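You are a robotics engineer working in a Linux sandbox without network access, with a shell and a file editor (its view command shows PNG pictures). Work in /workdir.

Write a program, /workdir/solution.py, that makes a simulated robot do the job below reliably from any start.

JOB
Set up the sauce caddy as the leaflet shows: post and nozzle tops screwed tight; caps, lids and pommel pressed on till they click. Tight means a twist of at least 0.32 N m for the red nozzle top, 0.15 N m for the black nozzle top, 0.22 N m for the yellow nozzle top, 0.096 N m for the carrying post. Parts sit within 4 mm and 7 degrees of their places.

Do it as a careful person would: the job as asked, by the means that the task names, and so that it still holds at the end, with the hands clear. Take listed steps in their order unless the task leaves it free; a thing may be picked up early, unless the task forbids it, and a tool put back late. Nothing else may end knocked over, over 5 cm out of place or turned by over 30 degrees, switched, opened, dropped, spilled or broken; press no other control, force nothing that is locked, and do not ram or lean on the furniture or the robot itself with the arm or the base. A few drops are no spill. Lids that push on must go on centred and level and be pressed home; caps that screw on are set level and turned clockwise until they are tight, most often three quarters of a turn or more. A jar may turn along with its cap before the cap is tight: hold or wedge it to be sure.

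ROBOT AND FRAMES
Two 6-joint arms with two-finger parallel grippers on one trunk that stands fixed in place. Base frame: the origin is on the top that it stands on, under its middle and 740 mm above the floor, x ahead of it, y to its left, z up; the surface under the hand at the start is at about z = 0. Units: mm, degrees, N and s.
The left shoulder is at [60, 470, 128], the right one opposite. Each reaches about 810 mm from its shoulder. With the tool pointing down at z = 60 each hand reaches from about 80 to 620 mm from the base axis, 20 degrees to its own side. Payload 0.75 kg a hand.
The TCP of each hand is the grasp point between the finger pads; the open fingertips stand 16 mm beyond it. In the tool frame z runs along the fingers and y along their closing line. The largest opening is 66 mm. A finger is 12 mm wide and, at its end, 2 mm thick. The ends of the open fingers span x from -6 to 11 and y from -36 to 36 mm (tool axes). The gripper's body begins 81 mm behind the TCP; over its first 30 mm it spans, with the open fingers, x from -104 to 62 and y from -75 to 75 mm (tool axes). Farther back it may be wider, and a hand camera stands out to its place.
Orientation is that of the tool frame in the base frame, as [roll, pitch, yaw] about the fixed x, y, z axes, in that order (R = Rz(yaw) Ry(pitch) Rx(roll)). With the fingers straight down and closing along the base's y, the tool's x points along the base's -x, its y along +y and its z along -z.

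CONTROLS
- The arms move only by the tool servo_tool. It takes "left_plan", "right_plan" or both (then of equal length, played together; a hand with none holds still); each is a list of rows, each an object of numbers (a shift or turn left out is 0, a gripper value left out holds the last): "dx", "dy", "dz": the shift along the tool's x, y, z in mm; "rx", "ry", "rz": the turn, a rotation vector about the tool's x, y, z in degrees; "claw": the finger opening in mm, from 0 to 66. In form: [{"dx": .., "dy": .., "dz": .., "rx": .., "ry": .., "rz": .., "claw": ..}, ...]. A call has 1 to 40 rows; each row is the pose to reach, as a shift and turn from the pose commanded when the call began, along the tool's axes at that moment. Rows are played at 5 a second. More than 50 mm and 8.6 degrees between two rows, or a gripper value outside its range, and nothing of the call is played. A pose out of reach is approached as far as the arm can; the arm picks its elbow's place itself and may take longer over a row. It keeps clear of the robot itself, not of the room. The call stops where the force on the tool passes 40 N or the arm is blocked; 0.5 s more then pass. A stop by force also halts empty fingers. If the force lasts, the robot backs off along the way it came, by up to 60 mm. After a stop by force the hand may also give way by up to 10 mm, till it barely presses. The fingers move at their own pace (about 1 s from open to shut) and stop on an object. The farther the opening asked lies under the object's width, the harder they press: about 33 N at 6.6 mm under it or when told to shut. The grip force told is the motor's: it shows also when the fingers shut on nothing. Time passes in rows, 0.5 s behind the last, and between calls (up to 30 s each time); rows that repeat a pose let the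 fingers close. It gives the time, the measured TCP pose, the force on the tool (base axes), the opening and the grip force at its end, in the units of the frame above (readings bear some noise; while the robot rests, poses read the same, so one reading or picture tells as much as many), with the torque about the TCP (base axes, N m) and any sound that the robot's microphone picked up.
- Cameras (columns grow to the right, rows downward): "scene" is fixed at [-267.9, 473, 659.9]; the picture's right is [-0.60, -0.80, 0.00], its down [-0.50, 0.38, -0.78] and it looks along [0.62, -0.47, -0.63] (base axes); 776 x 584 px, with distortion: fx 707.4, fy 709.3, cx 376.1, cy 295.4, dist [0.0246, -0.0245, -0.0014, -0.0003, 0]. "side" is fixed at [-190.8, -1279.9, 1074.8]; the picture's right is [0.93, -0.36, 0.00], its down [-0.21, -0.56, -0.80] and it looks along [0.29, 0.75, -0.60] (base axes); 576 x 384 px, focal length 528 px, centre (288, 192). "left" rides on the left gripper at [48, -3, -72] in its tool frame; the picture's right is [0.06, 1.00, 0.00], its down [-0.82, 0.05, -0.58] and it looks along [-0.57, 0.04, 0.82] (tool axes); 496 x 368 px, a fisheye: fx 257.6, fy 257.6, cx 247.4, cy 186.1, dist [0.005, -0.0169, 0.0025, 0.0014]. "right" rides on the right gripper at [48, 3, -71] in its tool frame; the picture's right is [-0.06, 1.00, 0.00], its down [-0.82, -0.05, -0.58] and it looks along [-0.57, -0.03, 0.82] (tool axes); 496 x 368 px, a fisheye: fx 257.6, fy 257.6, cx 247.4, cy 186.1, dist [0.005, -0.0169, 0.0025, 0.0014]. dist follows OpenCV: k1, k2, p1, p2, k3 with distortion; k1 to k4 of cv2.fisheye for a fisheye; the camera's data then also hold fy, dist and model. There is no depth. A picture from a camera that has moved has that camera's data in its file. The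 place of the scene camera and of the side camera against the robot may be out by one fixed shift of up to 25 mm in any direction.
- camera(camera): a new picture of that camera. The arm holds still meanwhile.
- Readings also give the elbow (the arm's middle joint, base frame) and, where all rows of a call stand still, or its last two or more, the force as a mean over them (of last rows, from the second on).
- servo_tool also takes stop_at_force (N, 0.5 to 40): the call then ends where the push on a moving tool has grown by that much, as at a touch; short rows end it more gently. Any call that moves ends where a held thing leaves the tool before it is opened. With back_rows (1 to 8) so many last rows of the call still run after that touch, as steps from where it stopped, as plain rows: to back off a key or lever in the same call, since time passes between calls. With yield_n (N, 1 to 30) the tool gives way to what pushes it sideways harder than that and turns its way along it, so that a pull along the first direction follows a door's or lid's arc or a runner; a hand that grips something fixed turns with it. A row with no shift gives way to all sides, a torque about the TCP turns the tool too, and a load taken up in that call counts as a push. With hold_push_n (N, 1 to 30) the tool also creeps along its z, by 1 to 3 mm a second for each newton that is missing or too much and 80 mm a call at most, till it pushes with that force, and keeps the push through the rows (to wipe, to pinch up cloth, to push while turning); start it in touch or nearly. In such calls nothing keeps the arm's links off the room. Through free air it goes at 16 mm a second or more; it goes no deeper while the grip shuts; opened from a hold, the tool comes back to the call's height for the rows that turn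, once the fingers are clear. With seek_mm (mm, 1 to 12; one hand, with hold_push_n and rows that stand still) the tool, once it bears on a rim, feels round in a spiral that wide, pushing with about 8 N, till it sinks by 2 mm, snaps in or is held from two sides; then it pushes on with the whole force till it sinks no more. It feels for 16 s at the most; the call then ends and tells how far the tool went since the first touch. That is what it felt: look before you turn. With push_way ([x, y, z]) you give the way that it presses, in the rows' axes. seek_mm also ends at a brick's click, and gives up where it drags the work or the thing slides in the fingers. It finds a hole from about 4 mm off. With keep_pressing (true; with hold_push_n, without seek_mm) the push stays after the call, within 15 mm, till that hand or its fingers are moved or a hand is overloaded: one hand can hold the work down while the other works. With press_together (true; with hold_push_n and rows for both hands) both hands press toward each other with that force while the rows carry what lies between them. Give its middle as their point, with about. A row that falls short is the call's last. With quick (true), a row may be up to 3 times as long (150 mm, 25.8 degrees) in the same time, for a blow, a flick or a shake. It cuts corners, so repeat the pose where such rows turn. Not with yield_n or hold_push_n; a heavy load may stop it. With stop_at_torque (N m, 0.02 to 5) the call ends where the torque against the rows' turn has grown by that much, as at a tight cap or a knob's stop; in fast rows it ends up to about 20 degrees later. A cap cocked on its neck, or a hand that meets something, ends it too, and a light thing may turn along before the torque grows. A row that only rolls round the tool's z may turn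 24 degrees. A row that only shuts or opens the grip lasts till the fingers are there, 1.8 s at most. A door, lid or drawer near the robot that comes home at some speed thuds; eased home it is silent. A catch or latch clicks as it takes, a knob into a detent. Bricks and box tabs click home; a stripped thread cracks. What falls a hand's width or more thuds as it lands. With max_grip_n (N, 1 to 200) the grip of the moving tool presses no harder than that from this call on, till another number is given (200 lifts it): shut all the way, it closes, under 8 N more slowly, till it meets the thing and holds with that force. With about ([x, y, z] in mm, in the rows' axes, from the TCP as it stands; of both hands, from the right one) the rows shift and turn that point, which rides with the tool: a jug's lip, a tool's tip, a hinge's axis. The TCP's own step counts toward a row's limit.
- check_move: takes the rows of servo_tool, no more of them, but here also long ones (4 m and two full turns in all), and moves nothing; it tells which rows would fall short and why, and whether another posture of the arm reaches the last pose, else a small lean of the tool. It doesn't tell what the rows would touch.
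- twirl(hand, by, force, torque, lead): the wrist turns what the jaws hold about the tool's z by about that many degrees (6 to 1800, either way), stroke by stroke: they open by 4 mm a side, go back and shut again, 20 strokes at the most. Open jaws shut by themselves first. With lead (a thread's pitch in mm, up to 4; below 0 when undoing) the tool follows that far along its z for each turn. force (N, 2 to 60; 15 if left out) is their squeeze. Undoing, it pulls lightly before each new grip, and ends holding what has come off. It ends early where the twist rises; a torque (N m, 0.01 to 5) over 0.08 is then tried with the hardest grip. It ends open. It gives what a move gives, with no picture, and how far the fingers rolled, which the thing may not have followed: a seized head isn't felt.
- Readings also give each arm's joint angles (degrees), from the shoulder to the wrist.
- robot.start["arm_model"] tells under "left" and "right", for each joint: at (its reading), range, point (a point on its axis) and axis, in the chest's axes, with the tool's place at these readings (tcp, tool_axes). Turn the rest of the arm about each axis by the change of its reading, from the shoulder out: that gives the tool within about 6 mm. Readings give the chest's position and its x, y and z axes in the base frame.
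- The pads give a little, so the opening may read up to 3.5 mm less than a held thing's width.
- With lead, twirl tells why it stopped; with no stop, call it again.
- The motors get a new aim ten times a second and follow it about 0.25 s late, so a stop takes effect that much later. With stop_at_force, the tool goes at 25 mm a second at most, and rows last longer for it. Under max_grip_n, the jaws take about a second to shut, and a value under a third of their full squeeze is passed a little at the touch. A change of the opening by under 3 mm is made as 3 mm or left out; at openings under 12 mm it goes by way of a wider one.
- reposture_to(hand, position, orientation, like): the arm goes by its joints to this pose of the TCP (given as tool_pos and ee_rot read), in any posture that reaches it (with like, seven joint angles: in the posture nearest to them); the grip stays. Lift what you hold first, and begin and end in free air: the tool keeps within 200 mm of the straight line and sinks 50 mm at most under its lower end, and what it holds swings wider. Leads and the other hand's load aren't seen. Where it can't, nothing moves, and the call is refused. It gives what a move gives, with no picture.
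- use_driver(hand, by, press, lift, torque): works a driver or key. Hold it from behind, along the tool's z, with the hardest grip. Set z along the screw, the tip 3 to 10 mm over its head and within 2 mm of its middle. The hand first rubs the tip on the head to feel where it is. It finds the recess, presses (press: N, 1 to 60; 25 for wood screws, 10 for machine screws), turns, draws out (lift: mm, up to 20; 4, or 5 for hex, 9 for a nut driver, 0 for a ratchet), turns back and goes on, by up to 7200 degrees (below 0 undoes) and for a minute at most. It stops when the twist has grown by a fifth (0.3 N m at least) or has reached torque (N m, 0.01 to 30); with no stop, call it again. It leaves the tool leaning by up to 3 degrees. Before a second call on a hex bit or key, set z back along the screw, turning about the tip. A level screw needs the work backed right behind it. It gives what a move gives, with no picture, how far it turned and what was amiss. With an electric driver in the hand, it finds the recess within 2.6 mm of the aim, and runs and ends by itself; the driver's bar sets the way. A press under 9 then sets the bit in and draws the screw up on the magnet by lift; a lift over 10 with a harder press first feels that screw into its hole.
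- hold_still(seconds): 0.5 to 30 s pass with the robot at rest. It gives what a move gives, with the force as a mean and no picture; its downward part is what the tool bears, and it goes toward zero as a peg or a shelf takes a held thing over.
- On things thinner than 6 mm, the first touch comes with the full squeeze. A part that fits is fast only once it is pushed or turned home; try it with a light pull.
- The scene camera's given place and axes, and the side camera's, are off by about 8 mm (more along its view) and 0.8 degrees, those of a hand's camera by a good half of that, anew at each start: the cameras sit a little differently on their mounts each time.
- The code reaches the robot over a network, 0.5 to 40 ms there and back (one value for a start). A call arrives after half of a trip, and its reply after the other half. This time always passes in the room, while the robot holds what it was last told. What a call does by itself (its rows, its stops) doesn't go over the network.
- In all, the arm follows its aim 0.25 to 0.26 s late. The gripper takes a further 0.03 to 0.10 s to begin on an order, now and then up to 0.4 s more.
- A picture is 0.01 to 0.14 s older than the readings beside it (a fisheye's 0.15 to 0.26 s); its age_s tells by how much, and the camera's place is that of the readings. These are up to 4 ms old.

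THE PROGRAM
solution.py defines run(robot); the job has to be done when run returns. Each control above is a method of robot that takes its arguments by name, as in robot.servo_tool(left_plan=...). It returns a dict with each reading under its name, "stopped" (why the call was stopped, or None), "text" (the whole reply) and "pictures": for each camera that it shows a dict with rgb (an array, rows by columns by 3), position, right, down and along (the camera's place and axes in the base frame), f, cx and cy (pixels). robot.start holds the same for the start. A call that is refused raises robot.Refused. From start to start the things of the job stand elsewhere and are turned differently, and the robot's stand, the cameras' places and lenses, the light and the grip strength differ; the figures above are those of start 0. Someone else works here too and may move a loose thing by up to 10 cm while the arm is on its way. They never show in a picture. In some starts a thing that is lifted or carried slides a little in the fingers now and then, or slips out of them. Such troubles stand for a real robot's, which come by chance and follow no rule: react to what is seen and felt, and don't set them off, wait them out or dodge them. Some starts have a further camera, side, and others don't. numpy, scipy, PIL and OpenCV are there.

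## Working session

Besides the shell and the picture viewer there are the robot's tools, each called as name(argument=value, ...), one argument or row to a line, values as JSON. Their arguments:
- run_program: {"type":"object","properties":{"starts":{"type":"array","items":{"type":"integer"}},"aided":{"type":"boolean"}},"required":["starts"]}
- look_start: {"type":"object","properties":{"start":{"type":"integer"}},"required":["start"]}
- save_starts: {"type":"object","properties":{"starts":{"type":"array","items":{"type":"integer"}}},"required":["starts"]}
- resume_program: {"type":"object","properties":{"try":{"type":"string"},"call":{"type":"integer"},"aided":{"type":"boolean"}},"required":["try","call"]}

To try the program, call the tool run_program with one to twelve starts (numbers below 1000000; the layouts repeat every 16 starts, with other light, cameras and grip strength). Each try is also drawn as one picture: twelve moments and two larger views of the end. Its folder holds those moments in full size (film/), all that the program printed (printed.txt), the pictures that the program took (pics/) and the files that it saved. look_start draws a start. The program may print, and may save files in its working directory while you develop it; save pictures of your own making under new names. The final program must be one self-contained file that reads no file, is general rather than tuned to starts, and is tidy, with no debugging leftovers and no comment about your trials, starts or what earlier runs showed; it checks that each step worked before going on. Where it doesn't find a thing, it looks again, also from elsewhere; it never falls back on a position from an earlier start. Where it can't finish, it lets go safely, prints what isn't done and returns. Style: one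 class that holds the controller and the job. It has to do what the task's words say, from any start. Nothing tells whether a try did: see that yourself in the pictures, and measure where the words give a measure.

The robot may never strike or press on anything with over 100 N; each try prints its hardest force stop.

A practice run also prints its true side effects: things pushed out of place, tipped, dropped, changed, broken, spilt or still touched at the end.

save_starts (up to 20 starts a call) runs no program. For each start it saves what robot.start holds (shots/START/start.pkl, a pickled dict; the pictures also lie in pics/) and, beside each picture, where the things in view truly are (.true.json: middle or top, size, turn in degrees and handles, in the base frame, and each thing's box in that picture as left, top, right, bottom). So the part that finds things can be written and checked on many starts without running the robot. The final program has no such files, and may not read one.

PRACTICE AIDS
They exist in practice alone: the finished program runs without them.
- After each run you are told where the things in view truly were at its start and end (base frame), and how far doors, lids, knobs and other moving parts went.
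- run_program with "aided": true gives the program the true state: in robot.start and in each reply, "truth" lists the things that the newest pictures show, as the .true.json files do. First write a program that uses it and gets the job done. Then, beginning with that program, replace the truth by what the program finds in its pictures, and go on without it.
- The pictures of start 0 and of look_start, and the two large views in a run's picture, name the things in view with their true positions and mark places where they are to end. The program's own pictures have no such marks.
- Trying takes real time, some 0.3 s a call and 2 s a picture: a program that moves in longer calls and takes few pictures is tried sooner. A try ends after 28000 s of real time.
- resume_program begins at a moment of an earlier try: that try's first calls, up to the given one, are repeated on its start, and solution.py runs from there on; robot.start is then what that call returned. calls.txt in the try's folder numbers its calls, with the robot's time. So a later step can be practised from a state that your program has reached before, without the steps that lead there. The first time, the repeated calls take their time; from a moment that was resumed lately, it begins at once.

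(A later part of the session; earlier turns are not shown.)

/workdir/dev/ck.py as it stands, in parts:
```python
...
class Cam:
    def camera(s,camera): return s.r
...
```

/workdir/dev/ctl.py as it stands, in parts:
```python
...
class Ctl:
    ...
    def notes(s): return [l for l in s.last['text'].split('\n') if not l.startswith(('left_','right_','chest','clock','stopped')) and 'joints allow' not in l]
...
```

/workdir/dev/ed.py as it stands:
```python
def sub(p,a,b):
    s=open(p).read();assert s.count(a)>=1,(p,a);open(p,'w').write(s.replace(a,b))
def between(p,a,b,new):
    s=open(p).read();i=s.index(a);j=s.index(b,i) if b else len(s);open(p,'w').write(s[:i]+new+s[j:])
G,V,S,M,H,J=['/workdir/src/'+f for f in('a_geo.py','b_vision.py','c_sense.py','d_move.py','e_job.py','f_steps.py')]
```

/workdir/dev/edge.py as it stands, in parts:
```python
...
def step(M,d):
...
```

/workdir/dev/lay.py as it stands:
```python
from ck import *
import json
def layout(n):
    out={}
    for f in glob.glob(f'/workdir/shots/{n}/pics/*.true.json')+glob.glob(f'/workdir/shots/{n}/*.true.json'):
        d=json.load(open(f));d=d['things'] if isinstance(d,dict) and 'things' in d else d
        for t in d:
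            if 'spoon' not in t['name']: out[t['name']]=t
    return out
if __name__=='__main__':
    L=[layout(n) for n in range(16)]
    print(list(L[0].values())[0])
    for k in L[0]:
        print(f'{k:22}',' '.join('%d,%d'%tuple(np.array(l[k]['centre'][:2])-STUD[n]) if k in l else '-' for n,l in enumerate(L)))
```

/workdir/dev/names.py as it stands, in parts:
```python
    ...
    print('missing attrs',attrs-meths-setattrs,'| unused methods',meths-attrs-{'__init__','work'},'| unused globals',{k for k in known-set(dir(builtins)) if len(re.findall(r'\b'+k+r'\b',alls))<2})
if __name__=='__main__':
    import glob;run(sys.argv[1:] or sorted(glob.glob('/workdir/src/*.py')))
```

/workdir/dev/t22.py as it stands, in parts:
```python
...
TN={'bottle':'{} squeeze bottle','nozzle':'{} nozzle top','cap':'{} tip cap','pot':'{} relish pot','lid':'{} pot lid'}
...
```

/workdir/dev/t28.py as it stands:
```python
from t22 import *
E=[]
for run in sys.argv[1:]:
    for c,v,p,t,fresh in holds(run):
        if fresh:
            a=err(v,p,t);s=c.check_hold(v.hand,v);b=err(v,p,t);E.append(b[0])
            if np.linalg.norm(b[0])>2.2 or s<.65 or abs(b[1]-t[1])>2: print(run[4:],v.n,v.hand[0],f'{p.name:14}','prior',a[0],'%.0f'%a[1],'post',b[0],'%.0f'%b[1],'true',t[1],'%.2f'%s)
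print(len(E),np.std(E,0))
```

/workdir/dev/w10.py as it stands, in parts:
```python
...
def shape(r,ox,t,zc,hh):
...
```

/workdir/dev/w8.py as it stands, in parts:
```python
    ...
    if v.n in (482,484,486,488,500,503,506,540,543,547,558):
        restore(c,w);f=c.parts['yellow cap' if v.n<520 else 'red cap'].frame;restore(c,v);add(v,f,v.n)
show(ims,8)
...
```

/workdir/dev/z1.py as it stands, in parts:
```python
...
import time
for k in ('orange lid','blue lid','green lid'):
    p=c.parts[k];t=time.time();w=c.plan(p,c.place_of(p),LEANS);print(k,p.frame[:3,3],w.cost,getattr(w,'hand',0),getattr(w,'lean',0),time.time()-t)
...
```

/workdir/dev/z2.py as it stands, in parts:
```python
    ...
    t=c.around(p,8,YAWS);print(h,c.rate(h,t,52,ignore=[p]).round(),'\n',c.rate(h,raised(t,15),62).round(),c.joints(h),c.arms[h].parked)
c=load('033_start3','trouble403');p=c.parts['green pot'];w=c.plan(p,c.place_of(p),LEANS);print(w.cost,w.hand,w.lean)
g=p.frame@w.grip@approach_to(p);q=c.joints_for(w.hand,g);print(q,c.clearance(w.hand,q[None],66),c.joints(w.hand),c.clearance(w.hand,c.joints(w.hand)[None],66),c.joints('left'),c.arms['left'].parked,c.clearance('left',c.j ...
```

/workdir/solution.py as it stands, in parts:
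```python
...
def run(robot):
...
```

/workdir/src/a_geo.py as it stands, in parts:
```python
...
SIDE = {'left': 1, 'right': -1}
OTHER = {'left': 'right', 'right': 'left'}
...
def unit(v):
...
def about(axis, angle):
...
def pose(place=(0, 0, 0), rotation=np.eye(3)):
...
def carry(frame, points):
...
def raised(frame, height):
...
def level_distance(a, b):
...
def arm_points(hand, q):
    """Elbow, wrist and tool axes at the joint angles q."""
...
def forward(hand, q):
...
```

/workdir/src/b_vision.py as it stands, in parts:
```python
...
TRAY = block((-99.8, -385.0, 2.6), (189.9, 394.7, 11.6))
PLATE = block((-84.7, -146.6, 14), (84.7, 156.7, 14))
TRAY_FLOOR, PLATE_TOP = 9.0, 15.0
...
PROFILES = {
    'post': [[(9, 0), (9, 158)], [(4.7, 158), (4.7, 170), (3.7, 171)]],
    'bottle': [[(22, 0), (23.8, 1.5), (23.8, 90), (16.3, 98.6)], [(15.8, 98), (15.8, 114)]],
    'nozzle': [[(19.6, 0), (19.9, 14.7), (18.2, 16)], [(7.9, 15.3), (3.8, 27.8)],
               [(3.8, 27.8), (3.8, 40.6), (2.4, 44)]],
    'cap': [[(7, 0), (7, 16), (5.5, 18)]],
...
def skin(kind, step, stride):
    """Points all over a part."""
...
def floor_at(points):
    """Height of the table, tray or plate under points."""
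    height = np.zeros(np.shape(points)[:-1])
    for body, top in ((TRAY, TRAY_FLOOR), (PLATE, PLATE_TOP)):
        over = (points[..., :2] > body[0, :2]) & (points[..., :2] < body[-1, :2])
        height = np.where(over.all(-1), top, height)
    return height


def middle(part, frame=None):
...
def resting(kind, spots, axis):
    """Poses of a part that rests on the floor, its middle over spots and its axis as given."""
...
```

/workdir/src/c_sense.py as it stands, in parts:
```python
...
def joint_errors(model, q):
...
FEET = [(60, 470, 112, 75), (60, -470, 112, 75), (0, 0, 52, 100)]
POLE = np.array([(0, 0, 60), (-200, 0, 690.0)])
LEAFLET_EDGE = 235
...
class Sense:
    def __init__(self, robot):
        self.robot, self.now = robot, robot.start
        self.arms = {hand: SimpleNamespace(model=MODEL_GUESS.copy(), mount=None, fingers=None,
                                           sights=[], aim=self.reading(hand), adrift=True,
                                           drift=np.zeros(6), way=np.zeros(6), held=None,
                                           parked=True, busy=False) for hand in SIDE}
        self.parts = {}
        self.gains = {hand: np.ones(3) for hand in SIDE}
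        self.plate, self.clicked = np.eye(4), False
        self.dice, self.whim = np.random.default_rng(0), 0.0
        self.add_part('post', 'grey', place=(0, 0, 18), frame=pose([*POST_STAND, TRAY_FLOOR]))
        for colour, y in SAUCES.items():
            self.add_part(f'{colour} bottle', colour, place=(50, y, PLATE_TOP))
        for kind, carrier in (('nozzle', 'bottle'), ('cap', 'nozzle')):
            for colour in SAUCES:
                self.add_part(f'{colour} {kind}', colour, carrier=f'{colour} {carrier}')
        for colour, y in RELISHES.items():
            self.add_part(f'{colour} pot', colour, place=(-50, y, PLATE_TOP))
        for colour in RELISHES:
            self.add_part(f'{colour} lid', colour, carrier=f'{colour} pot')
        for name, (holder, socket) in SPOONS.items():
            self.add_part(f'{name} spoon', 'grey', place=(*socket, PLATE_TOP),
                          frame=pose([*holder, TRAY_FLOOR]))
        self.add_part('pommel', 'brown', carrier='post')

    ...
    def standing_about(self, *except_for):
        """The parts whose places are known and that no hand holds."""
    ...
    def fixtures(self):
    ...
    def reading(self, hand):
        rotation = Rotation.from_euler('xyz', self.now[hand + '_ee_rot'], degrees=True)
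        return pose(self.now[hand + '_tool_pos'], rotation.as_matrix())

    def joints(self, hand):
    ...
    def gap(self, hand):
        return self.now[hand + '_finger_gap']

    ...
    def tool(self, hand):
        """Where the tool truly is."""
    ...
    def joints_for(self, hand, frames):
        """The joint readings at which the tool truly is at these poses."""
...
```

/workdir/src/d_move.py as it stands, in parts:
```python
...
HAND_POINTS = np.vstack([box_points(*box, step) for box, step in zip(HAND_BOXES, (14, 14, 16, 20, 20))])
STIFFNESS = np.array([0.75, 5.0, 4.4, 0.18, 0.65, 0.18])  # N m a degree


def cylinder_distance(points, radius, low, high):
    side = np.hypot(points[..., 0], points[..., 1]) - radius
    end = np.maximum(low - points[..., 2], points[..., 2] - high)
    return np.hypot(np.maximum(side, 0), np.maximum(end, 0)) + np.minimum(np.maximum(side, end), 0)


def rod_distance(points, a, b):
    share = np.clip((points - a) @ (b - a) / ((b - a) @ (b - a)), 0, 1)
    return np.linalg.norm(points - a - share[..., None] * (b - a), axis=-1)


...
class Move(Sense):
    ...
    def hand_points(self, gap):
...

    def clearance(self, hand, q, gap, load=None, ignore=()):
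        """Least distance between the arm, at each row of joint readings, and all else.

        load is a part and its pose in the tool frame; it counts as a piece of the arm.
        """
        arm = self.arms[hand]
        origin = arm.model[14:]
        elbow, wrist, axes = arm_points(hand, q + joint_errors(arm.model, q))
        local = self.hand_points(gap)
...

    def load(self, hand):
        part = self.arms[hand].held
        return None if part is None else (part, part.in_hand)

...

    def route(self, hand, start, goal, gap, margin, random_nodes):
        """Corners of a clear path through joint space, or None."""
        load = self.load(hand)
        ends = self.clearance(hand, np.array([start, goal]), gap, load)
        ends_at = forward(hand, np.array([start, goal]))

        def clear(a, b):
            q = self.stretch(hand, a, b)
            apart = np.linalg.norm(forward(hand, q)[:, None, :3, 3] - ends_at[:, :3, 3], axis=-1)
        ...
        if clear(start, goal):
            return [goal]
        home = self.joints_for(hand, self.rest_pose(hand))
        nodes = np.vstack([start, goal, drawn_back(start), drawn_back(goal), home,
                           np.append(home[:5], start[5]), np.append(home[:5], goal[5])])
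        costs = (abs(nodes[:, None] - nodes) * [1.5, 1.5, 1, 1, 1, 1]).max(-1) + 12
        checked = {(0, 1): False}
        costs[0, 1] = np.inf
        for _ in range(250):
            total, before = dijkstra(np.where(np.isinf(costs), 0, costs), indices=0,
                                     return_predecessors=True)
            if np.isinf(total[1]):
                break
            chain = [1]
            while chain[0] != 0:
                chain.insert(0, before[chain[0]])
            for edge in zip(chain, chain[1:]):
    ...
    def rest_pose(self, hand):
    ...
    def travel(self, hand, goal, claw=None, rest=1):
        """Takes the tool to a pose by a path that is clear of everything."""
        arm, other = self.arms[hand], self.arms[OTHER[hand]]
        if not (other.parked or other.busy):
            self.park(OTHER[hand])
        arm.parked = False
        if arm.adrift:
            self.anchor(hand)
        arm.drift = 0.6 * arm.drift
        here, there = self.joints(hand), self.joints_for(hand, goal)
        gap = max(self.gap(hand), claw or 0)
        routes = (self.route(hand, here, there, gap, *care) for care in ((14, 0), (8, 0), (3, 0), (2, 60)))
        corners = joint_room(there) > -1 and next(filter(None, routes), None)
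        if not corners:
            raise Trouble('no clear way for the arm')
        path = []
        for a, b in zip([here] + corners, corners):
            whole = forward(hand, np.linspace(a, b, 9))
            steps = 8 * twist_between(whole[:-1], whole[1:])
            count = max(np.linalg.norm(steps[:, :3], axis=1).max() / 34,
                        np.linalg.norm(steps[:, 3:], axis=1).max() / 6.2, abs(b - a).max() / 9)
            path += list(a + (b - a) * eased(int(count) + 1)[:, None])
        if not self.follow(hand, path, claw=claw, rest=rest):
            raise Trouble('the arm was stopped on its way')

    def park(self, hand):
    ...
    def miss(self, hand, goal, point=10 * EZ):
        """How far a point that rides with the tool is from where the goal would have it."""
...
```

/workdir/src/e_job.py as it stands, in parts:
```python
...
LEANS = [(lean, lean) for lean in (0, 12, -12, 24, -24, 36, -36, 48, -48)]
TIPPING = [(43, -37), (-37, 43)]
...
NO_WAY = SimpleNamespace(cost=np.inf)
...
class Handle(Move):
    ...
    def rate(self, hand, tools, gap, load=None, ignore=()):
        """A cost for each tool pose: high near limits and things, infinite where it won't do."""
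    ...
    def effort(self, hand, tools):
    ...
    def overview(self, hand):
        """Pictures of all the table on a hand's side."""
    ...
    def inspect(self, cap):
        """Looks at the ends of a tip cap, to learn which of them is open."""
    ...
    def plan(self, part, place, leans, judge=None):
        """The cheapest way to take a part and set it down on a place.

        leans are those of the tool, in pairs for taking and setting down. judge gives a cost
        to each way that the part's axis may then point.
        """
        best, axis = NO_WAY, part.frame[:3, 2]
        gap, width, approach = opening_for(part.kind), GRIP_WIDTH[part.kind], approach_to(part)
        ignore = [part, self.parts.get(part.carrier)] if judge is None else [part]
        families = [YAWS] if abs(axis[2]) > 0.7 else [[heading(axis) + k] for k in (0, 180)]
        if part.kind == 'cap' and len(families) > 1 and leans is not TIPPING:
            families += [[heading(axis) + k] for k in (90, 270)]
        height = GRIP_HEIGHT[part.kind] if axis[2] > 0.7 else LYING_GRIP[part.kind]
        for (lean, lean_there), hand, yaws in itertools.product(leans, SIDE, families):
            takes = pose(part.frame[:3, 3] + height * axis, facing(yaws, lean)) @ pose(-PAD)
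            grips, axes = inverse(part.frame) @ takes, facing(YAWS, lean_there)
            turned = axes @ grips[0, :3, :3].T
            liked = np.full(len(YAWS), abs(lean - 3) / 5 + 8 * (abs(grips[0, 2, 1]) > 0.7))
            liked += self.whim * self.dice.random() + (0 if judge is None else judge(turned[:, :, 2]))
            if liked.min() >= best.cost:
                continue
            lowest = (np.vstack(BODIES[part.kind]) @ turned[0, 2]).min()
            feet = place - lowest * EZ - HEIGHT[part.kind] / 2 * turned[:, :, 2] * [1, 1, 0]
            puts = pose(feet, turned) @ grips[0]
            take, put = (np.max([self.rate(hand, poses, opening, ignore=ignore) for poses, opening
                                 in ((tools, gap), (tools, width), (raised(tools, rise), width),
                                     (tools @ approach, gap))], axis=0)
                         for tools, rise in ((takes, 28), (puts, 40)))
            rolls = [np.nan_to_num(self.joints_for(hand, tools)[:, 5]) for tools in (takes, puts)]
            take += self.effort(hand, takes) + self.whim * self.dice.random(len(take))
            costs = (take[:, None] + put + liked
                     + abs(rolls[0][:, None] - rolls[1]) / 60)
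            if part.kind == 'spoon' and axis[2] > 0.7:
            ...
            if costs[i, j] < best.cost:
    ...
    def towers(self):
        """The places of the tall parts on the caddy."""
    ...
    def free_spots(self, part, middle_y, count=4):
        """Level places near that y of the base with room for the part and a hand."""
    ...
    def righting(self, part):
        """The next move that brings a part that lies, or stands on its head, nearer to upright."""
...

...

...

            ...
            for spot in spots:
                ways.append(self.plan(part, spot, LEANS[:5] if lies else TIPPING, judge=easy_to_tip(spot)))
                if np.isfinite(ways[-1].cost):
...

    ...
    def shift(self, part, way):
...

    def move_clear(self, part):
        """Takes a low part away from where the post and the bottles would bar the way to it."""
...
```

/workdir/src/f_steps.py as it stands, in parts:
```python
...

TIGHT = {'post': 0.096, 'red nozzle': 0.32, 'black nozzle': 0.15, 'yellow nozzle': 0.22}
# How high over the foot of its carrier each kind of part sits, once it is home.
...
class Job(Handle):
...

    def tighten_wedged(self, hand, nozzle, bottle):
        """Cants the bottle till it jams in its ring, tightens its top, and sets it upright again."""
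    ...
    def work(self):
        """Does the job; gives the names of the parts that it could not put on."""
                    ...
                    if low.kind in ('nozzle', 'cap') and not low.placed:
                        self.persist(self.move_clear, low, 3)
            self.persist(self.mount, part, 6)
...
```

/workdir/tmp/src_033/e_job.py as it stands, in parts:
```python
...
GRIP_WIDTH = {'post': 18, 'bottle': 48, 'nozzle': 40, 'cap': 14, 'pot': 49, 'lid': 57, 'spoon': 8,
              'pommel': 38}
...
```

```bash
cd /workdir/dev; cat > fake.py <<'E'
"offline planner test: perfect arms and eyes"
from ck import *
from lay import layout
from t22 import TN
import traceback,collections
NOM={'black bottle':(130,350),'red bottle':(40,350),'yellow bottle':(-50,350),'red nozzle':(130,273),'yellow nozzle':(40,273),'black nozzle':(-50,273),
 'green pot':(130,-220),'blue pot':(40,-220),'orange pot':(-50,-220),'green lid':(-50,-320),'orange lid':(40,-320),'blue lid':(130,-320),'pommel':(150,-125),
 'red cap':(-50,196),'yellow cap':(40,196),'black cap':(130,196)}
def reading(T): return list(T[:3,3]),list(Rotation.from_matrix(T[:3,:3]).as_euler('xyz',degrees=True))
class R:
    class Refused(Exception): pass
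class Fake(Job):
    def __init__(s,seed):
        r=R();r.start={'clock':0};rng=np.random.default_rng(seed)
        for h,p in(('left',(296,194,286)),('right',(332,-119,252))):
            r.start[h+'_tool_pos'],r.start[h+'_ee_rot']=reading(pose(p,DOWN));r.start[h+'_finger_gap']=66.
        Job.__init__(s,r);s.notes=[];s.count=collections.Counter();s.true={}
        stud=np.array(STUD[seed] if seed<16 else (rng.choice([227,277,327]),rng.choice([-105,-55,-5,45])),float);s.stud=stud
        for h,a in s.arms.items():
            a.model[:6]=rng.normal(0,[.4,.2,.2,1.5,1.2,1.5]);a.model[14:]=[*stud+rng.normal(0,3,2),0]
            a.mount=pose([48,-3*SIDE[h],-72],Rotation.from_matrix(np.array([[0,1,0],[-.82,0,-.58],[-.58,0,.82]]).T).as_matrix())
        L=layout(seed) if seed<16 else {}
        for n,xy in NOM.items():
            p=s.parts[n];k=p.kind in TN and TN[p.kind].format(p.colour);ax=EZ
            if p.kind=='cap': ax=about(EZ,rng.uniform(0,360))[:,0] if rng.random()<.85 else EZ*rng.choice([-1,1])
            if k in L: xy=np.array(L[k]['centre'][:2])-stud
            else:
                for t in range(300):
                    far={'cap':270,'nozzle':210,'bottle':170,'pot':45,'lid':200,'pommel':0}[p.kind]*(p.kind=='cap' or rng.random()<.7)*(seed>=16 or t>0 or 0)
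                    if t>20: far=max(far,80)
                    q=np.array([*xy,0])+far*np.sqrt(rng.random())*about(EZ,rng.uniform(0,360))[:,0];b=q[:2]+stud;r=max(RADIUS[p.kind],10)
                    fl=floor_at(q+(r+2)*CIRCLE)
                    if np.ptp(fl) or fl[0]>10 or q[0]>(185 if abs(q[1])<260 else 205) or abs(b[1])>490 or b[0]<-36 or (far and q[1]*np.sign(xy[1])<30): continue
                    if min(np.hypot(b[0]-x,b[1]-y)-R_ for x,y,R_,_ in FEET)<r+7 or min(np.hypot(b[0]-60,abs(b[1])-470),999)>520: continue
                    if all(level_distance(middle(o),q)>RADIUS[o.kind]+r+12 for o in s.standing_about()): break
                xy=q[:2]
            p.frame=resting(p.kind,np.array([*xy,0.]),ax)
    def note(s,*a): s.notes.append(' '.join(map(str,a)))
    def survey(s):
        for h,side in SIDE.items():
            s.put(h,s.joints_for(h,pose(np.array([230,200*side,330])-s.arms[h].model[14:],DOWN)))
        for h in SIDE: s.overview(h);s.park(h)
    def put(s,h,q): s.now[h+'_tool_pos'],s.now[h+'_ee_rot']=reading(forward(h,q))
    def anchor(s,h): s.arms[h].adrift=False
    def follow(s,h,path,rest=0,free=True,strain=0.,claw=None,**o):
        s.count['rows']+=len(path)+rest+2.5
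        if claw is not None: s.now[h+'_finger_gap']=claw
        by=[f.name for f in traceback.extract_stack()]
        if 'travel' not in by:
            q=np.array(path);T=forward(h,q[-1])[:3,3]-s.arms[h].model[14:]
            near=[p for p in s.standing_about() if level_distance(middle(p),T)<(50 if p.kind=='post' and 'take' in by else 27)]
            if 'tighten_wedged' in by: near=[p for p in s.standing_about() if p.colour==s.cur.colour]
            c=s.clearance(h,q,s.gap(h),None,near).min()
            if c<0: s.note('slide hits',round(c),s.cur.name,[b for b in by if hasattr(Job,b)][-4:-1])
        s.put(h,path[-1]);return True
    def slide(s,h,goal,*a,**k):
        r=Job.slide(s,h,goal,*a,**k);m=np.linalg.norm(s.miss(h,goal))
        if m>1: s.note('slide short',round(m),s.cur.name,[f.name for f in traceback.extract_stack() if hasattr(Job,f.name)][-4:-1])
        return r
    def claw(s,h,opening,**o):
        s.count['rows']+=7
        if opening==0:
            p=s.cur if s.moving is None else s.moving;opening=(HEIGHT if abs(s.tool(h)[:3,1]@p.frame[:3,2])>.7 else GRIP_WIDTH)[p.kind]-1
        s.now[h+'_finger_gap']=opening;return opening
    def roll(s,h,by,step=20,rest=0,**o):
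        s.count['rows']+=abs(by)/step+rest+2.5;q=s.joints(h);q[5]-=SIDE[h]*by;s.put(h,q);return not o
    def twist(s,h): return 1.
    def press(s,h,t): s.clicked=True
    def look(s,h): s.count['looks']+=1;return SimpleNamespace(hand=h,tool=s.tool(h),camera=s.tool(h)@s.arms[h].mount)
    def refit(s,p,v,radius=12):
        e=unit(v.camera[:3,3]-middle(p))
        if p.kind=='cap' and abs(e@p.frame[:3,2])>.55: p.sure=True
        return True
    def check_hold(s,h,v): pass
    def sight(s,p,v): return .8
    def find(s,p): s.count['find']+=1
    moving=None
    def take(s,p,h,g):
        s.moving=p;s.count['takes']+=1
        if p.kind=='cap' and not p.sure and abs(p.frame[2,2])<.7: s.count['blind']+=1
        try: return Job.take(s,p,h,g)
        finally: s.moving=None
    def lookout(s,h,p,over):
        T=Job.lookout(s,h,p,over);s.count[f'{p.kind[:3]}{(T-over)[:3,3].round().astype(int)}']+=0;return T
    def persist(s,step,p,n):
        s.cur=p
        def f(p):
            try: step(p)
            except Trouble as t: s.note('TROUBLE',step.__name__,p.name,t,middle(p).round() if p.frame is not None else '');raise
        return Job.persist(s,f,p,n)
def trial(seed):
    import io,contextlib
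    t=time.time();c=Fake(seed)
    with contextlib.redirect_stdout(io.StringIO()):
        try: left=c.work()
        except Exception as e: left=traceback.format_exc()[-400:]
    k=c.count
    return f"{seed} {c.stud} left={left} takes={k['takes']} blind={k['blind']} T={k['rows']/5:.0f} cpu={time.time()-t:.0f}"+''.join('\n     '+n for n in list(dict.fromkeys(c.notes))[:6])
if __name__=='__main__':
    from multiprocessing import Pool
    with Pool(2) as P:
        for r in P.imap(trial,eval(sys.argv[1])): print(r,flush=True)
E
export OMP_NUM_THREADS=1 OPENBLAS_NUM_THREADS=1; time python fake.py "range(16)"
```

```text
0 [277. -55.] left=[] takes=28 blind=0 T=690 cpu=71
1 [277. -55.] left=['black nozzle', 'black cap'] takes=23 blind=0 T=552 cpu=109
     TROUBLE mount black nozzle there is no way to take the black nozzle [-168.  402.   22.]
2 [277. -55.] left=[] takes=28 blind=0 T=675 cpu=79
3 [277. -55.] left=[] takes=27 blind=0 T=680 cpu=78
4 [277. -55.] left=[] takes=26 blind=0 T=645 cpu=81
5 [ 327. -105.] left=[] takes=28 blind=0 T=682 cpu=56
6 [327. -55.] left=['black cap'] takes=26 blind=0 T=649 cpu=206
     TROUBLE mount black cap there is no way to take the black cap [109.  73.  16.]
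7 [227.  -5.] left=['black nozzle', 'black cap'] takes=19 blind=0 T=510 cpu=103
     TROUBLE mount black nozzle there is no way to take the black nozzle [-45. 427.  22.]
8 [ 327. -105.] left=[] takes=26 blind=0 T=673 cpu=78
Still running in the background as job /tmp/bash_jobs.1000/6f203229410b (pid 7445).
```

```bash
sleep 200; cat /tmp/bash_jobs.1000/6f203229410b/stdout | tail -n +13; cd /workdir/dev; export OMP_NUM_THREADS=1 OPENBLAS_NUM_THREADS=1; python - <<'E'
import cProfile,pstats
from fake import *
cProfile.run('print(trial(5))','/workdir/tmp/prof')
pstats.Stats('/workdir/tmp/prof').sort_stats('cumtime').print_stats(22)
E
```

```text
9 [277.  -5.] left=['yellow cap'] takes=23 blind=0 T=580 cpu=158
     slide hits -5 red nozzle ['take', 'slide', 'slide']
     TROUBLE mount yellow cap there is no way to take the yellow cap [176. 183.  16.]
10 [277. -55.] left=[] takes=26 blind=0 T=646 cpu=61
11 [277.  45.] left=[] takes=26 blind=0 T=628 cpu=80
     TROUBLE mount green pot no clear way for the arm [ 135. -193.   31.]
12 [327.  -5.] left=[] takes=30 blind=0 T=712 cpu=84
13 [291. -69.] left=[] takes=26 blind=0 T=635 cpu=66
5 [ 327. -105.] left=[] takes=28 blind=0 T=682 cpu=66
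Mon Dec 28 00:25:16 2026    /workdir/tmp/prof

         29452493 function calls (29450001 primitive calls) in 66.303 seconds

   Ordered by: cumulative time
   List reduced from 550 to 22 due to restriction <22>

   ncalls  tottime  percall  cumtime  percall filename:lineno(function)
        1    0.000    0.000   66.303   66.303 {built-in method builtins.exec}
        1    0.000    0.000   66.303   66.303 <string>:1(<module>)
        1    0.000    0.000   66.303   66.303 /workdir/dev/fake.py:91(trial)
        1    0.000    0.000   66.294   66.294 /workdir/src/f_steps.py:337(work)
       44    0.000    0.000   65.630    1.492 /workdir/dev/fake.py:85(persist)
       44    0.000    0.000   65.630    1.492 /workdir/src/f_steps.py:321(persist)
       44    0.000    0.000   65.630    1.492 /workdir/dev/fake.py:87(f)
       20    0.000    0.000   64.499    3.225 /workdir/src/f_steps.py:271(mount)
     5568    7.192    0.001   59.506    0.011 /workdir/src/d_move.py:62(clearance)
       20    0.002    0.000   59.260    2.963 /workdir/src/f_steps.py:62(insert)
       20    0.000    0.000   40.999    2.050 /workdir/src/e_job.py:368(fetch)
    98/82    0.006    0.000   35.621    0.434 /workdir/src/d_move.py:248(travel)
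      101    0.000    0.000   35.332    0.350 {built-in method builtins.next}
      199    0.001    0.000   35.332    0.178 /workdir/src/d_move.py:259(<genexpr>)
      101    0.184    0.002   35.330    0.350 /workdir/src/d_move.py:122(route)
     2198    0.042    0.000   32.290    0.015 /workdir/src/d_move.py:128(clear)
     2201    0.003    0.000   30.763    0.014 {built-in method builtins.all}
     4898    0.093    0.000   30.762    0.006 /workdir/src/d_move.py:132(<genexpr>)
     3136    0.127    0.000   27.185    0.009 /workdir/src/e_job.py:38(rate)
        9    0.000    0.000   24.738    2.749 /workdir/src/f_steps.py:108(stand_in)
        7    0.000    0.000   23.509    3.358 /workdir/src/f_steps.py:132(press_on)
       67    0.049    0.001   22.768    0.340 /workdir/src/e_job.py:206(plan)
```

```bash
cd /workdir/dev; tail -n 8 /tmp/bash_jobs.1000/6f203229410b/stdout | head -4; python - <<'E'
from ed import *
between(M,"def cylinder_distance(","def rod_distance","")
between(M,"    def clearance(","    def load(",'''    def solids(self, hand, ignore):
        """The things that stand about, as cylinders: the middles of both ends, and the radius."""
        origin = self.arms[hand].model[14:]
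        posts = np.vstack([FEET, ARM_FOOT * [1, SIDE[hand], 1, 1]]) - [*origin[:2], 0, 0]
        rows = [(x, y, 0, x, y, top, r) for x, y, r, top in np.vstack([posts, self.fixtures()])]
        for part in self.standing_about(*ignore):
            axis, foot = part.frame[:3, 2], part.frame[:3, 3]
            rows += [(*foot + piece[0][1] * axis, *foot + piece[-1][1] * axis, max(piece)[0])
                     for piece in PROFILES[part.kind]]
        return np.split(np.float32(rows), [3, 6], axis=1)

    def clearance(self, hand, q, gap, load=None, ignore=()):
        """Least distance between the arm, at each row of joint readings, and all else.

        load is a part and its pose in the tool frame; it counts as a piece of the arm.
        """
        arm = self.arms[hand]
        origin = arm.model[14:]
        elbow, wrist, axes = arm_points(hand, q + joint_errors(arm.model, q))
        local = self.hand_points(gap)
        if load is not None:
            local = np.vstack([local, carry(load[1], skin(load[0].kind, 14, 4))])
            ignore = (*ignore, load[0])
        points = carry(pose(wrist + 200 * axes[..., 2] - origin, axes), local)
        fore = wrist[:, None] + (elbow - wrist)[:, None] * np.linspace(0, 1, 9)[:, None] - origin
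        points = np.concatenate([points, fore], 1)
        radii = np.float32(np.append(np.zeros(len(local)), [42, 42, 36, 33, 33, 36, 40, 45, 50]))
        x, y, z = np.float32(np.moveaxis(points, -1, 0), order='C')
        shelf = np.maximum(np.maximum(148 - x, y + 90), abs(z - 425) - 12)
        leaflet = np.maximum(np.maximum(178 + 0.445 * z - 0.89 * x, abs(y) - LEAFLET_EDGE), z - 285)
        outside = np.maximum(np.maximum(TRAY[0, 0] - x, x - TRAY[-1, 0]),
                             np.maximum(TRAY[0, 1] - y, y - TRAY[-1, 1]))
        rim = np.hypot(np.maximum(abs(outside + 2.5) - 2.5, 0), np.maximum(z - 12, 0))
        floor = z - floor_at(points) + np.append(10 * (local[:, 2] > -20), np.zeros(9))
        least = (np.min([shelf, leaflet, rim, floor, 390 - x], axis=0) - radii).min(1)

        a, b, radius = self.solids(hand, ignore)
        low, high = (np.stack([f(c, axis=1) for c in (x, y, z)], -1)[:, None] for f in (np.min, np.max))
        row, k = np.nonzero(((high > np.minimum(a, b) - radius - 45)
                             & (low < np.maximum(a, b) + radius + 45)).all(-1))
        apart = [c[row] - a[k, i, None] for i, c in enumerate((x, y, z))]
        along = sum(c * unit(b - a)[k, i, None] for i, c in enumerate(apart))
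        side = np.sqrt(abs(sum(c * c for c in apart) - along ** 2)) - radius[k]
        end = np.maximum(-along, along - np.linalg.norm(b - a, axis=1)[k, None])
        away = np.where(np.minimum(side, end) > 0, np.sqrt(side ** 2 + end ** 2), np.maximum(side, end))
        np.minimum.at(least, row, (away - radii).min(1))

        other = OTHER[hand]
        elbow, wrist, axes = arm_points(other, self.joints_for(other, self.rest_pose(other)))
        few = np.r_[0:len(local):4, -9:0]
        for a, b, radius in ((*POLE, 27), (elbow, wrist, 45), (wrist, wrist + 200 * axes[:, 2], 45),
                             (wrist + 85 * axes[:, 2], wrist + 90 * axes[:, 2], 110)):
            away = rod_distance(points[:, few] + origin, a, b) - radius - radii[few]
            least = np.minimum(least, away.min(1))
        return least

''')
sub(M,"STIFFNESS =","# The foot of the left arm as the robot keeps clear of it: x, y, radius, top.\nARM_FOOT = np.array([(60, 470, 114, 88), (60, 470, 82, 175), (-10, 470, 106, 120), (-80, 470, 106, 100)])\nSTIFFNESS =")
sub(M,"if not (other.parked or other.busy):","if not other.parked:")
sub(S,"parked=True, busy=False)","parked=True)")
sub(M,"margin, random_nodes):","margin, patience, random_nodes=0):")
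sub(M,"for _ in range(250):","for _ in range(patience):")
sub(M,"for care in ((14, 0), (8, 0), (3, 0), (2, 60)))","\n                  for care in ((14, 40), (8, 80), (3, 200), (2, 400, 60)))")
sub(M,"*care) \n","*care)\n")
sub(V,'''    height = np.zeros(np.shape(points)[:-1])
    for body, top in ((TRAY, TRAY_FLOOR), (PLATE, PLATE_TOP)):
        over = (points[..., :2] > body[0, :2]) & (points[..., :2] < body[-1, :2])
        height = np.where(over.all(-1), top, height)
''','''    height, x, y = 0.0, points[..., 0], points[..., 1]
    for (low, *_, high), top in ((TRAY, TRAY_FLOOR), (PLATE, PLATE_TOP)):
        height = np.where((x > low[0]) & (x < high[0]) & (y > low[1]) & (y < high[1]), top, height)
''')
sub(H,"        ignore = [part, self.parts.get(part.carrier)] if judge is None else [part]\n","        below = self.parts.get(part.carrier) if place[2] > PLATE_TOP else None\n")
sub(H,'''            take, put = (np.max([self.rate(hand, poses, opening, ignore=ignore) for poses, opening
                                 in ((tools, gap), (tools, width), (raised(tools, rise), width),
                                     (tools @ approach, gap))], axis=0)
                         for tools, rise in ((takes, 28), (puts, 40)))
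            rolls = [np.nan_to_num(self.joints_for(hand, tools)[:, 5]) for tools in (takes, puts)]
            take += self.effort(hand, takes) + self.whim * self.dice.random(len(take))
''','''            take = room(hand, takes, 28, [part]) + self.effort(hand, takes)
            if take.min() + liked.min() >= best.cost:
                continue
            take += self.whim * self.dice.random(len(take))
            put = room(hand, puts, 40, [part, below])
            rolls = [np.nan_to_num(self.joints_for(hand, tools)[:, 5]) for tools in (takes, puts)]
''')
sub(H,'''        for (lean, lean_there), hand, yaws in''','''
        def room(hand, tools, rise, ignore):
            costs = np.zeros(len(tools))
            for poses, opening in ((tools, gap), (tools @ approach, gap), (tools, width),
                                   (raised(tools, rise), width)):
                fine = np.isfinite(costs)
                costs[fine] = np.maximum(costs[fine], self.rate(hand, poses[fine], opening, ignore=ignore))
            return costs

        for (lean, lean_there), hand, yaws in''')
sub(H,"LEANS[:5] if lies else TIPPING","LEANS if lies else TIPPING")
between(H,"    def move_clear(",None,'''    def prepare(self, part):
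        """Stands a low part upright, away from where post and bottles will bar the way to it."""
        for _ in range(4):
            if part.kind == 'cap':
                self.inspect(part)
            cramped = level_distance(self.towers(), middle(part)).min() < 105
            if part.frame[2, 2] < 0.7:
                ways = [self.righting(part)]
            else:
                ways = [self.plan(part, spot, LEANS) for spot in self.free_spots(part, 60) if cramped]
            way = min(ways + [NO_WAY], key=cost)
            if way.cost > (90 if cramped else 35):
                return
            self.shift(part, way)
''')
sub(J,"self.persist(self.move_clear, low, 3)","self.persist(self.prepare, low, 3)")
E
python names.py; export OMP_NUM_THREADS=1 OPENBLAS_NUM_THREADS=1; time python fake.py "range(16)"
```

```text
     TROUBLE mount green pot no clear way for the arm [ 135. -193.   31.]
12 [327.  -5.] left=[] takes=30 blind=0 T=712 cpu=84
13 [291. -69.] left=[] takes=26 blind=0 T=635 cpu=66
14 [277.  -5.] left=['red cap'] takes=25 blind=0 T=636 cpu=180
missing attrs set() | unused methods set() | unused globals {'Job'}
0 [277. -55.] left== self.rate(hand, tools, OPEN, self.load(hand))
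  File "/workdir/src/e_job.py", line 44, in rate
    space = self.clearance(hand, q[room > 0], gap, load, ignore)
  File "/workdir/src/d_move.py", line 85, in clearance
    x, y, z = np.float32(np.moveaxis(points, -1, 0), order='C')
              ~~~~~~~~~~^^^^^^^^^^^^^^^^^^^^^^^^^^^^^^^^^^^^^^^
TypeError: function takes at most 1 argument (2 given)
 takes=0 blind=0 T=0 cpu=0
1 [277. -55.] left== self.rate(hand, tools, OPEN, self.load(hand))
  File "/workdir/src/e_job.py", line 44, in rate
    space = self.clearance(hand, q[room > 0], gap, load, ignore)
  File "/workdir/src/d_move.py", line 85, in clearance
    x, y, z = np.float32(np.moveaxis(points, -1, 0), order='C')
              ~~~~~~~~~~^^^^^^^^^^^^^^^^^^^^^^^^^^^^^^^^^^^^^^^
TypeError: function takes at most 1 argument (2 given)
 takes=0 blind=0 T=0 cpu=0
2 [277. -55.] left== self.rate(hand, tools, OPEN, self.load(hand))
  File "/workdir/src/e_job.py", line 44, in rate
    space = self.clearance(hand, q[room > 0], gap, load, ignore)
  File "/workdir/src/d_move.py", line 85, in clearance
    x, y, z = np.float32(np.moveaxis(points, -1, 0), order='C')
              ~~~~~~~~~~^^^^^^^^^^^^^^^^^^^^^^^^^^^^^^^^^^^^^^^
TypeError: function takes at most 1 argument (2 given)
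 takes=0 blind=0 T=0 cpu=0
3 [277. -55.] left== self.rate(hand, tools, OPEN, self.load(hand))
  File "/workdir/src/e_job.py", line 44, in rate
    space = self.clearance(hand, q[room > 0], gap, load, ignore)
  File "/workdir/src/d_move.py", line 85, in clearance
    x, y, z = np.float32(np.moveaxis(points, -1, 0), order='C')
              ~~~~~~~~~~^^^^^^^^^^^^^^^^^^^^^^^^^^^^^^^^^^^^^^^
TypeError: function takes at most 1 argument (2 given)
 takes=0 blind=0 T=0 cpu=0
4 [277. -55.] left== self.rate(hand, tools, OPEN, self.load(hand))
  File "/workdir/src/e_job.py", line 44, in rate
    space = self.clearance(hand, q[room > 0], gap, load, ignore)
  File "/workdir/src/d_move.py", line 85, in clearance
    x, y, z = np.float32(np.moveaxis(points, -1, 0), order='C')
              ~~~~~~~~~~^^^^^^^^^^^^^^^^^^^^^^^^^^^^^^^^^^^^^^^
TypeError: function takes at most 1 argument (2 given)
 takes=0 blind=0 T=0 cpu=0
5 [ 327. -105.] left== self.rate(hand, tools, OPEN, self.load(hand))
  File "/workdir/src/e_job.py", line 44, in rate
    space = self.clearance(hand, q[room > 0], gap, load, ignore)
  File "/workdir/src/d_move.py", line 85, in clearance
    x, y, z = np.float32(np.moveaxis(points, -1, 0), order='C')
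              ~~~~~~~~~~^^^^^^^^^^^^^^^^^^^^^^^^^^^^^^^^^^^^^^^
TypeError: function takes at most 1 argument (2 given)
 takes=0 blind=0 T=0 cpu=0
6 [327. -55.] left== self.rate(hand, tools, OPEN, self.load(hand))
  File "/workdir/src/e_job.py", line 44, in rate
    space = self.clearance(hand, q[room > 0], gap, load, ignore)
  File "/workdir/src/d_move.py", line 85, in clearance
    x, y, z = np.float32(np.moveaxis(points, -1, 0), order='C')
              ~~~~~~~~~~^^^^^^^^^^^^^^^^^^^^^^^^^^^^^^^^^^^^^^^
TypeError: function takes at most 1 argument (2 given)
 takes=0 blind=0 T=0 cpu=0
7 [227.  -5.] left== self.rate(hand, tools, OPEN, self.load(hand))
  File "/workdir/src/e_job.py", line 44, in rate
    space = self.clearance(hand, q[room > 0], gap, load, ignore)
  File "/workdir/src/d_move.py", line 85, in clearance
    x, y, z = np.float32(np.moveaxis(points, -1, 0), order='C')
              ~~~~~~~~~~^^^^^^^^^^^^^^^^^^^^^^^^^^^^^^^^^^^^^^^
TypeError: function takes at most 1 argument (2 given)
 takes=0 blind=0 T=0 cpu=0
8 [ 327. -105.] left== self.rate(hand, tools, OPEN, self.load(hand))
  File "/workdir/src/e_job.py", line 44, in rate
    space = self.clearance(hand, q[room > 0], gap, load, ignore)
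  File "/workdir/src/d_move.py", line 85, in clearance
    x, y, z = np.float32(np.moveaxis(points, -1, 0), order='C')
              ~~~~~~~~~~^^^^^^^^^^^^^^^^^^^^^^^^^^^^^^^^^^^^^^^
TypeError: function takes at most 1 argument (2 given)
 takes=0 blind=0 T=0 cpu=0
9 [277.  -5.] left== self.rate(hand, tools, OPEN, self.load(hand))
  File "/workdir/src/e_job.py", line 44, in rate
    space = self.clearance(hand, q[room > 0], gap, load, ignore)
  File "/workdir/src/d_move.py", line 85, in clearance
    x, y, z = np.float32(np.moveaxis(points, -1, 0), order='C')
              ~~~~~~~~~~^^^^^^^^^^^^^^^^^^^^^^^^^^^^^^^^^^^^^^^
TypeError: function takes at most 1 argument (2 given)
 takes=0 blind=0 T=0 cpu=0
10 [277. -55.] left== self.rate(hand, tools, OPEN, self.load(hand))
  File "/workdir/src/e_job.py", line 44, in rate
    space = self.clearance(hand, q[room > 0], gap, load, ignore)
  File "/workdir/src/d_move.py", line 85, in clearance
    x, y, z = np.float32(np.moveaxis(points, -1, 0), order='C')
              ~~~~~~~~~~^^^^^^^^^^^^^^^^^^^^^^^^^^^^^^^^^^^^^^^
TypeError: function takes at most 1 argument (2 given)
 takes=0 blind=0 T=0 cpu=0
11 [277.  45.] left== self.rate(hand, tools, OPEN, self.load(hand))
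  File "/workdir/src/e_job.py", line 44, in rate
    space = self.clearance(hand, q[room > 0], gap, load, ignore)
  File "/workdir/src/d_move.py", line 85, in clearance
    x, y, z = np.float32(np.moveaxis(points, -1, 0), order='C')
              ~~~~~~~~~~^^^^^^^^^^^^^^^^^^^^^^^^^^^^^^^^^^^^^^^
TypeError: function takes at most 1 argument (2 given)
 takes=0 blind=0 T=0 cpu=0
12 [327.  -5.] left== self.rate(hand, tools, OPEN, self.load(hand))
  File "/workdir/src/e_job.py", line 44, in rate
    space = self.clearance(hand, q[room > 0], gap, load, ignore)
  File "/workdir/src/d_move.py", line 85, in clearance
    x, y, z = np.float32(np.moveaxis(points, -1, 0), order='C')
              ~~~~~~~~~~^^^^^^^^^^^^^^^^^^^^^^^^^^^^^^^^^^^^^^^
TypeError: function takes at most 1 argument (2 given)
 takes=0 blind=0 T=0 cpu=0
13 [291. -69.] left== self.rate(hand, tools, OPEN, self.load(hand))
  File "/workdir/src/e_job.py", line 44, in rate
    space = self.clearance(hand, q[room > 0], gap, load, ignore)
  File "/workdir/src/d_move.py", line 85, in clearance
    x, y, z = np.float32(np.moveaxis(points, -1, 0), order='C')
              ~~~~~~~~~~^^^^^^^^^^^^^^^^^^^^^^^^^^^^^^^^^^^^^^^
TypeError: function takes at most 1 argument (2 given)
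 takes=0 blind=0 T=0 cpu=0
14 [277.  -5.] left== self.rate(hand, tools, OPEN, self.load(hand))
  File "/workdir/src/e_job.py", line 44, in rate
    space = self.clearance(hand, q[room > 0], gap, load, ignore)
  File "/workdir/src/d_move.py", line 85, in clearance
    x, y, z = np.float32(np.moveaxis(points, -1, 0), order='C')
              ~~~~~~~~~~^^^^^^^^^^^^^^^^^^^^^^^^^^^^^^^^^^^^^^^
TypeError: function takes at most 1 argument (2 given)
 takes=0 blind=0 T=0 cpu=0
15 [227.  -5.] left== self.rate(hand, tools, OPEN, self.load(hand))
  File "/workdir/src/e_job.py", line 44, in rate
    space = self.clearance(hand, q[room > 0], gap, load, ignore)
  File "/workdir/src/d_move.py", line 85, in clearance
    x, y, z = np.float32(np.moveaxis(points, -1, 0), order='C')
              ~~~~~~~~~~^^^^^^^^^^^^^^^^^^^^^^^^^^^^^^^^^^^^^^^
TypeError: function takes at most 1 argument (2 given)
 takes=0 blind=0 T=0 cpu=0
real	0m0.531s
user	0m0.534s
sys	0m0.080s
```

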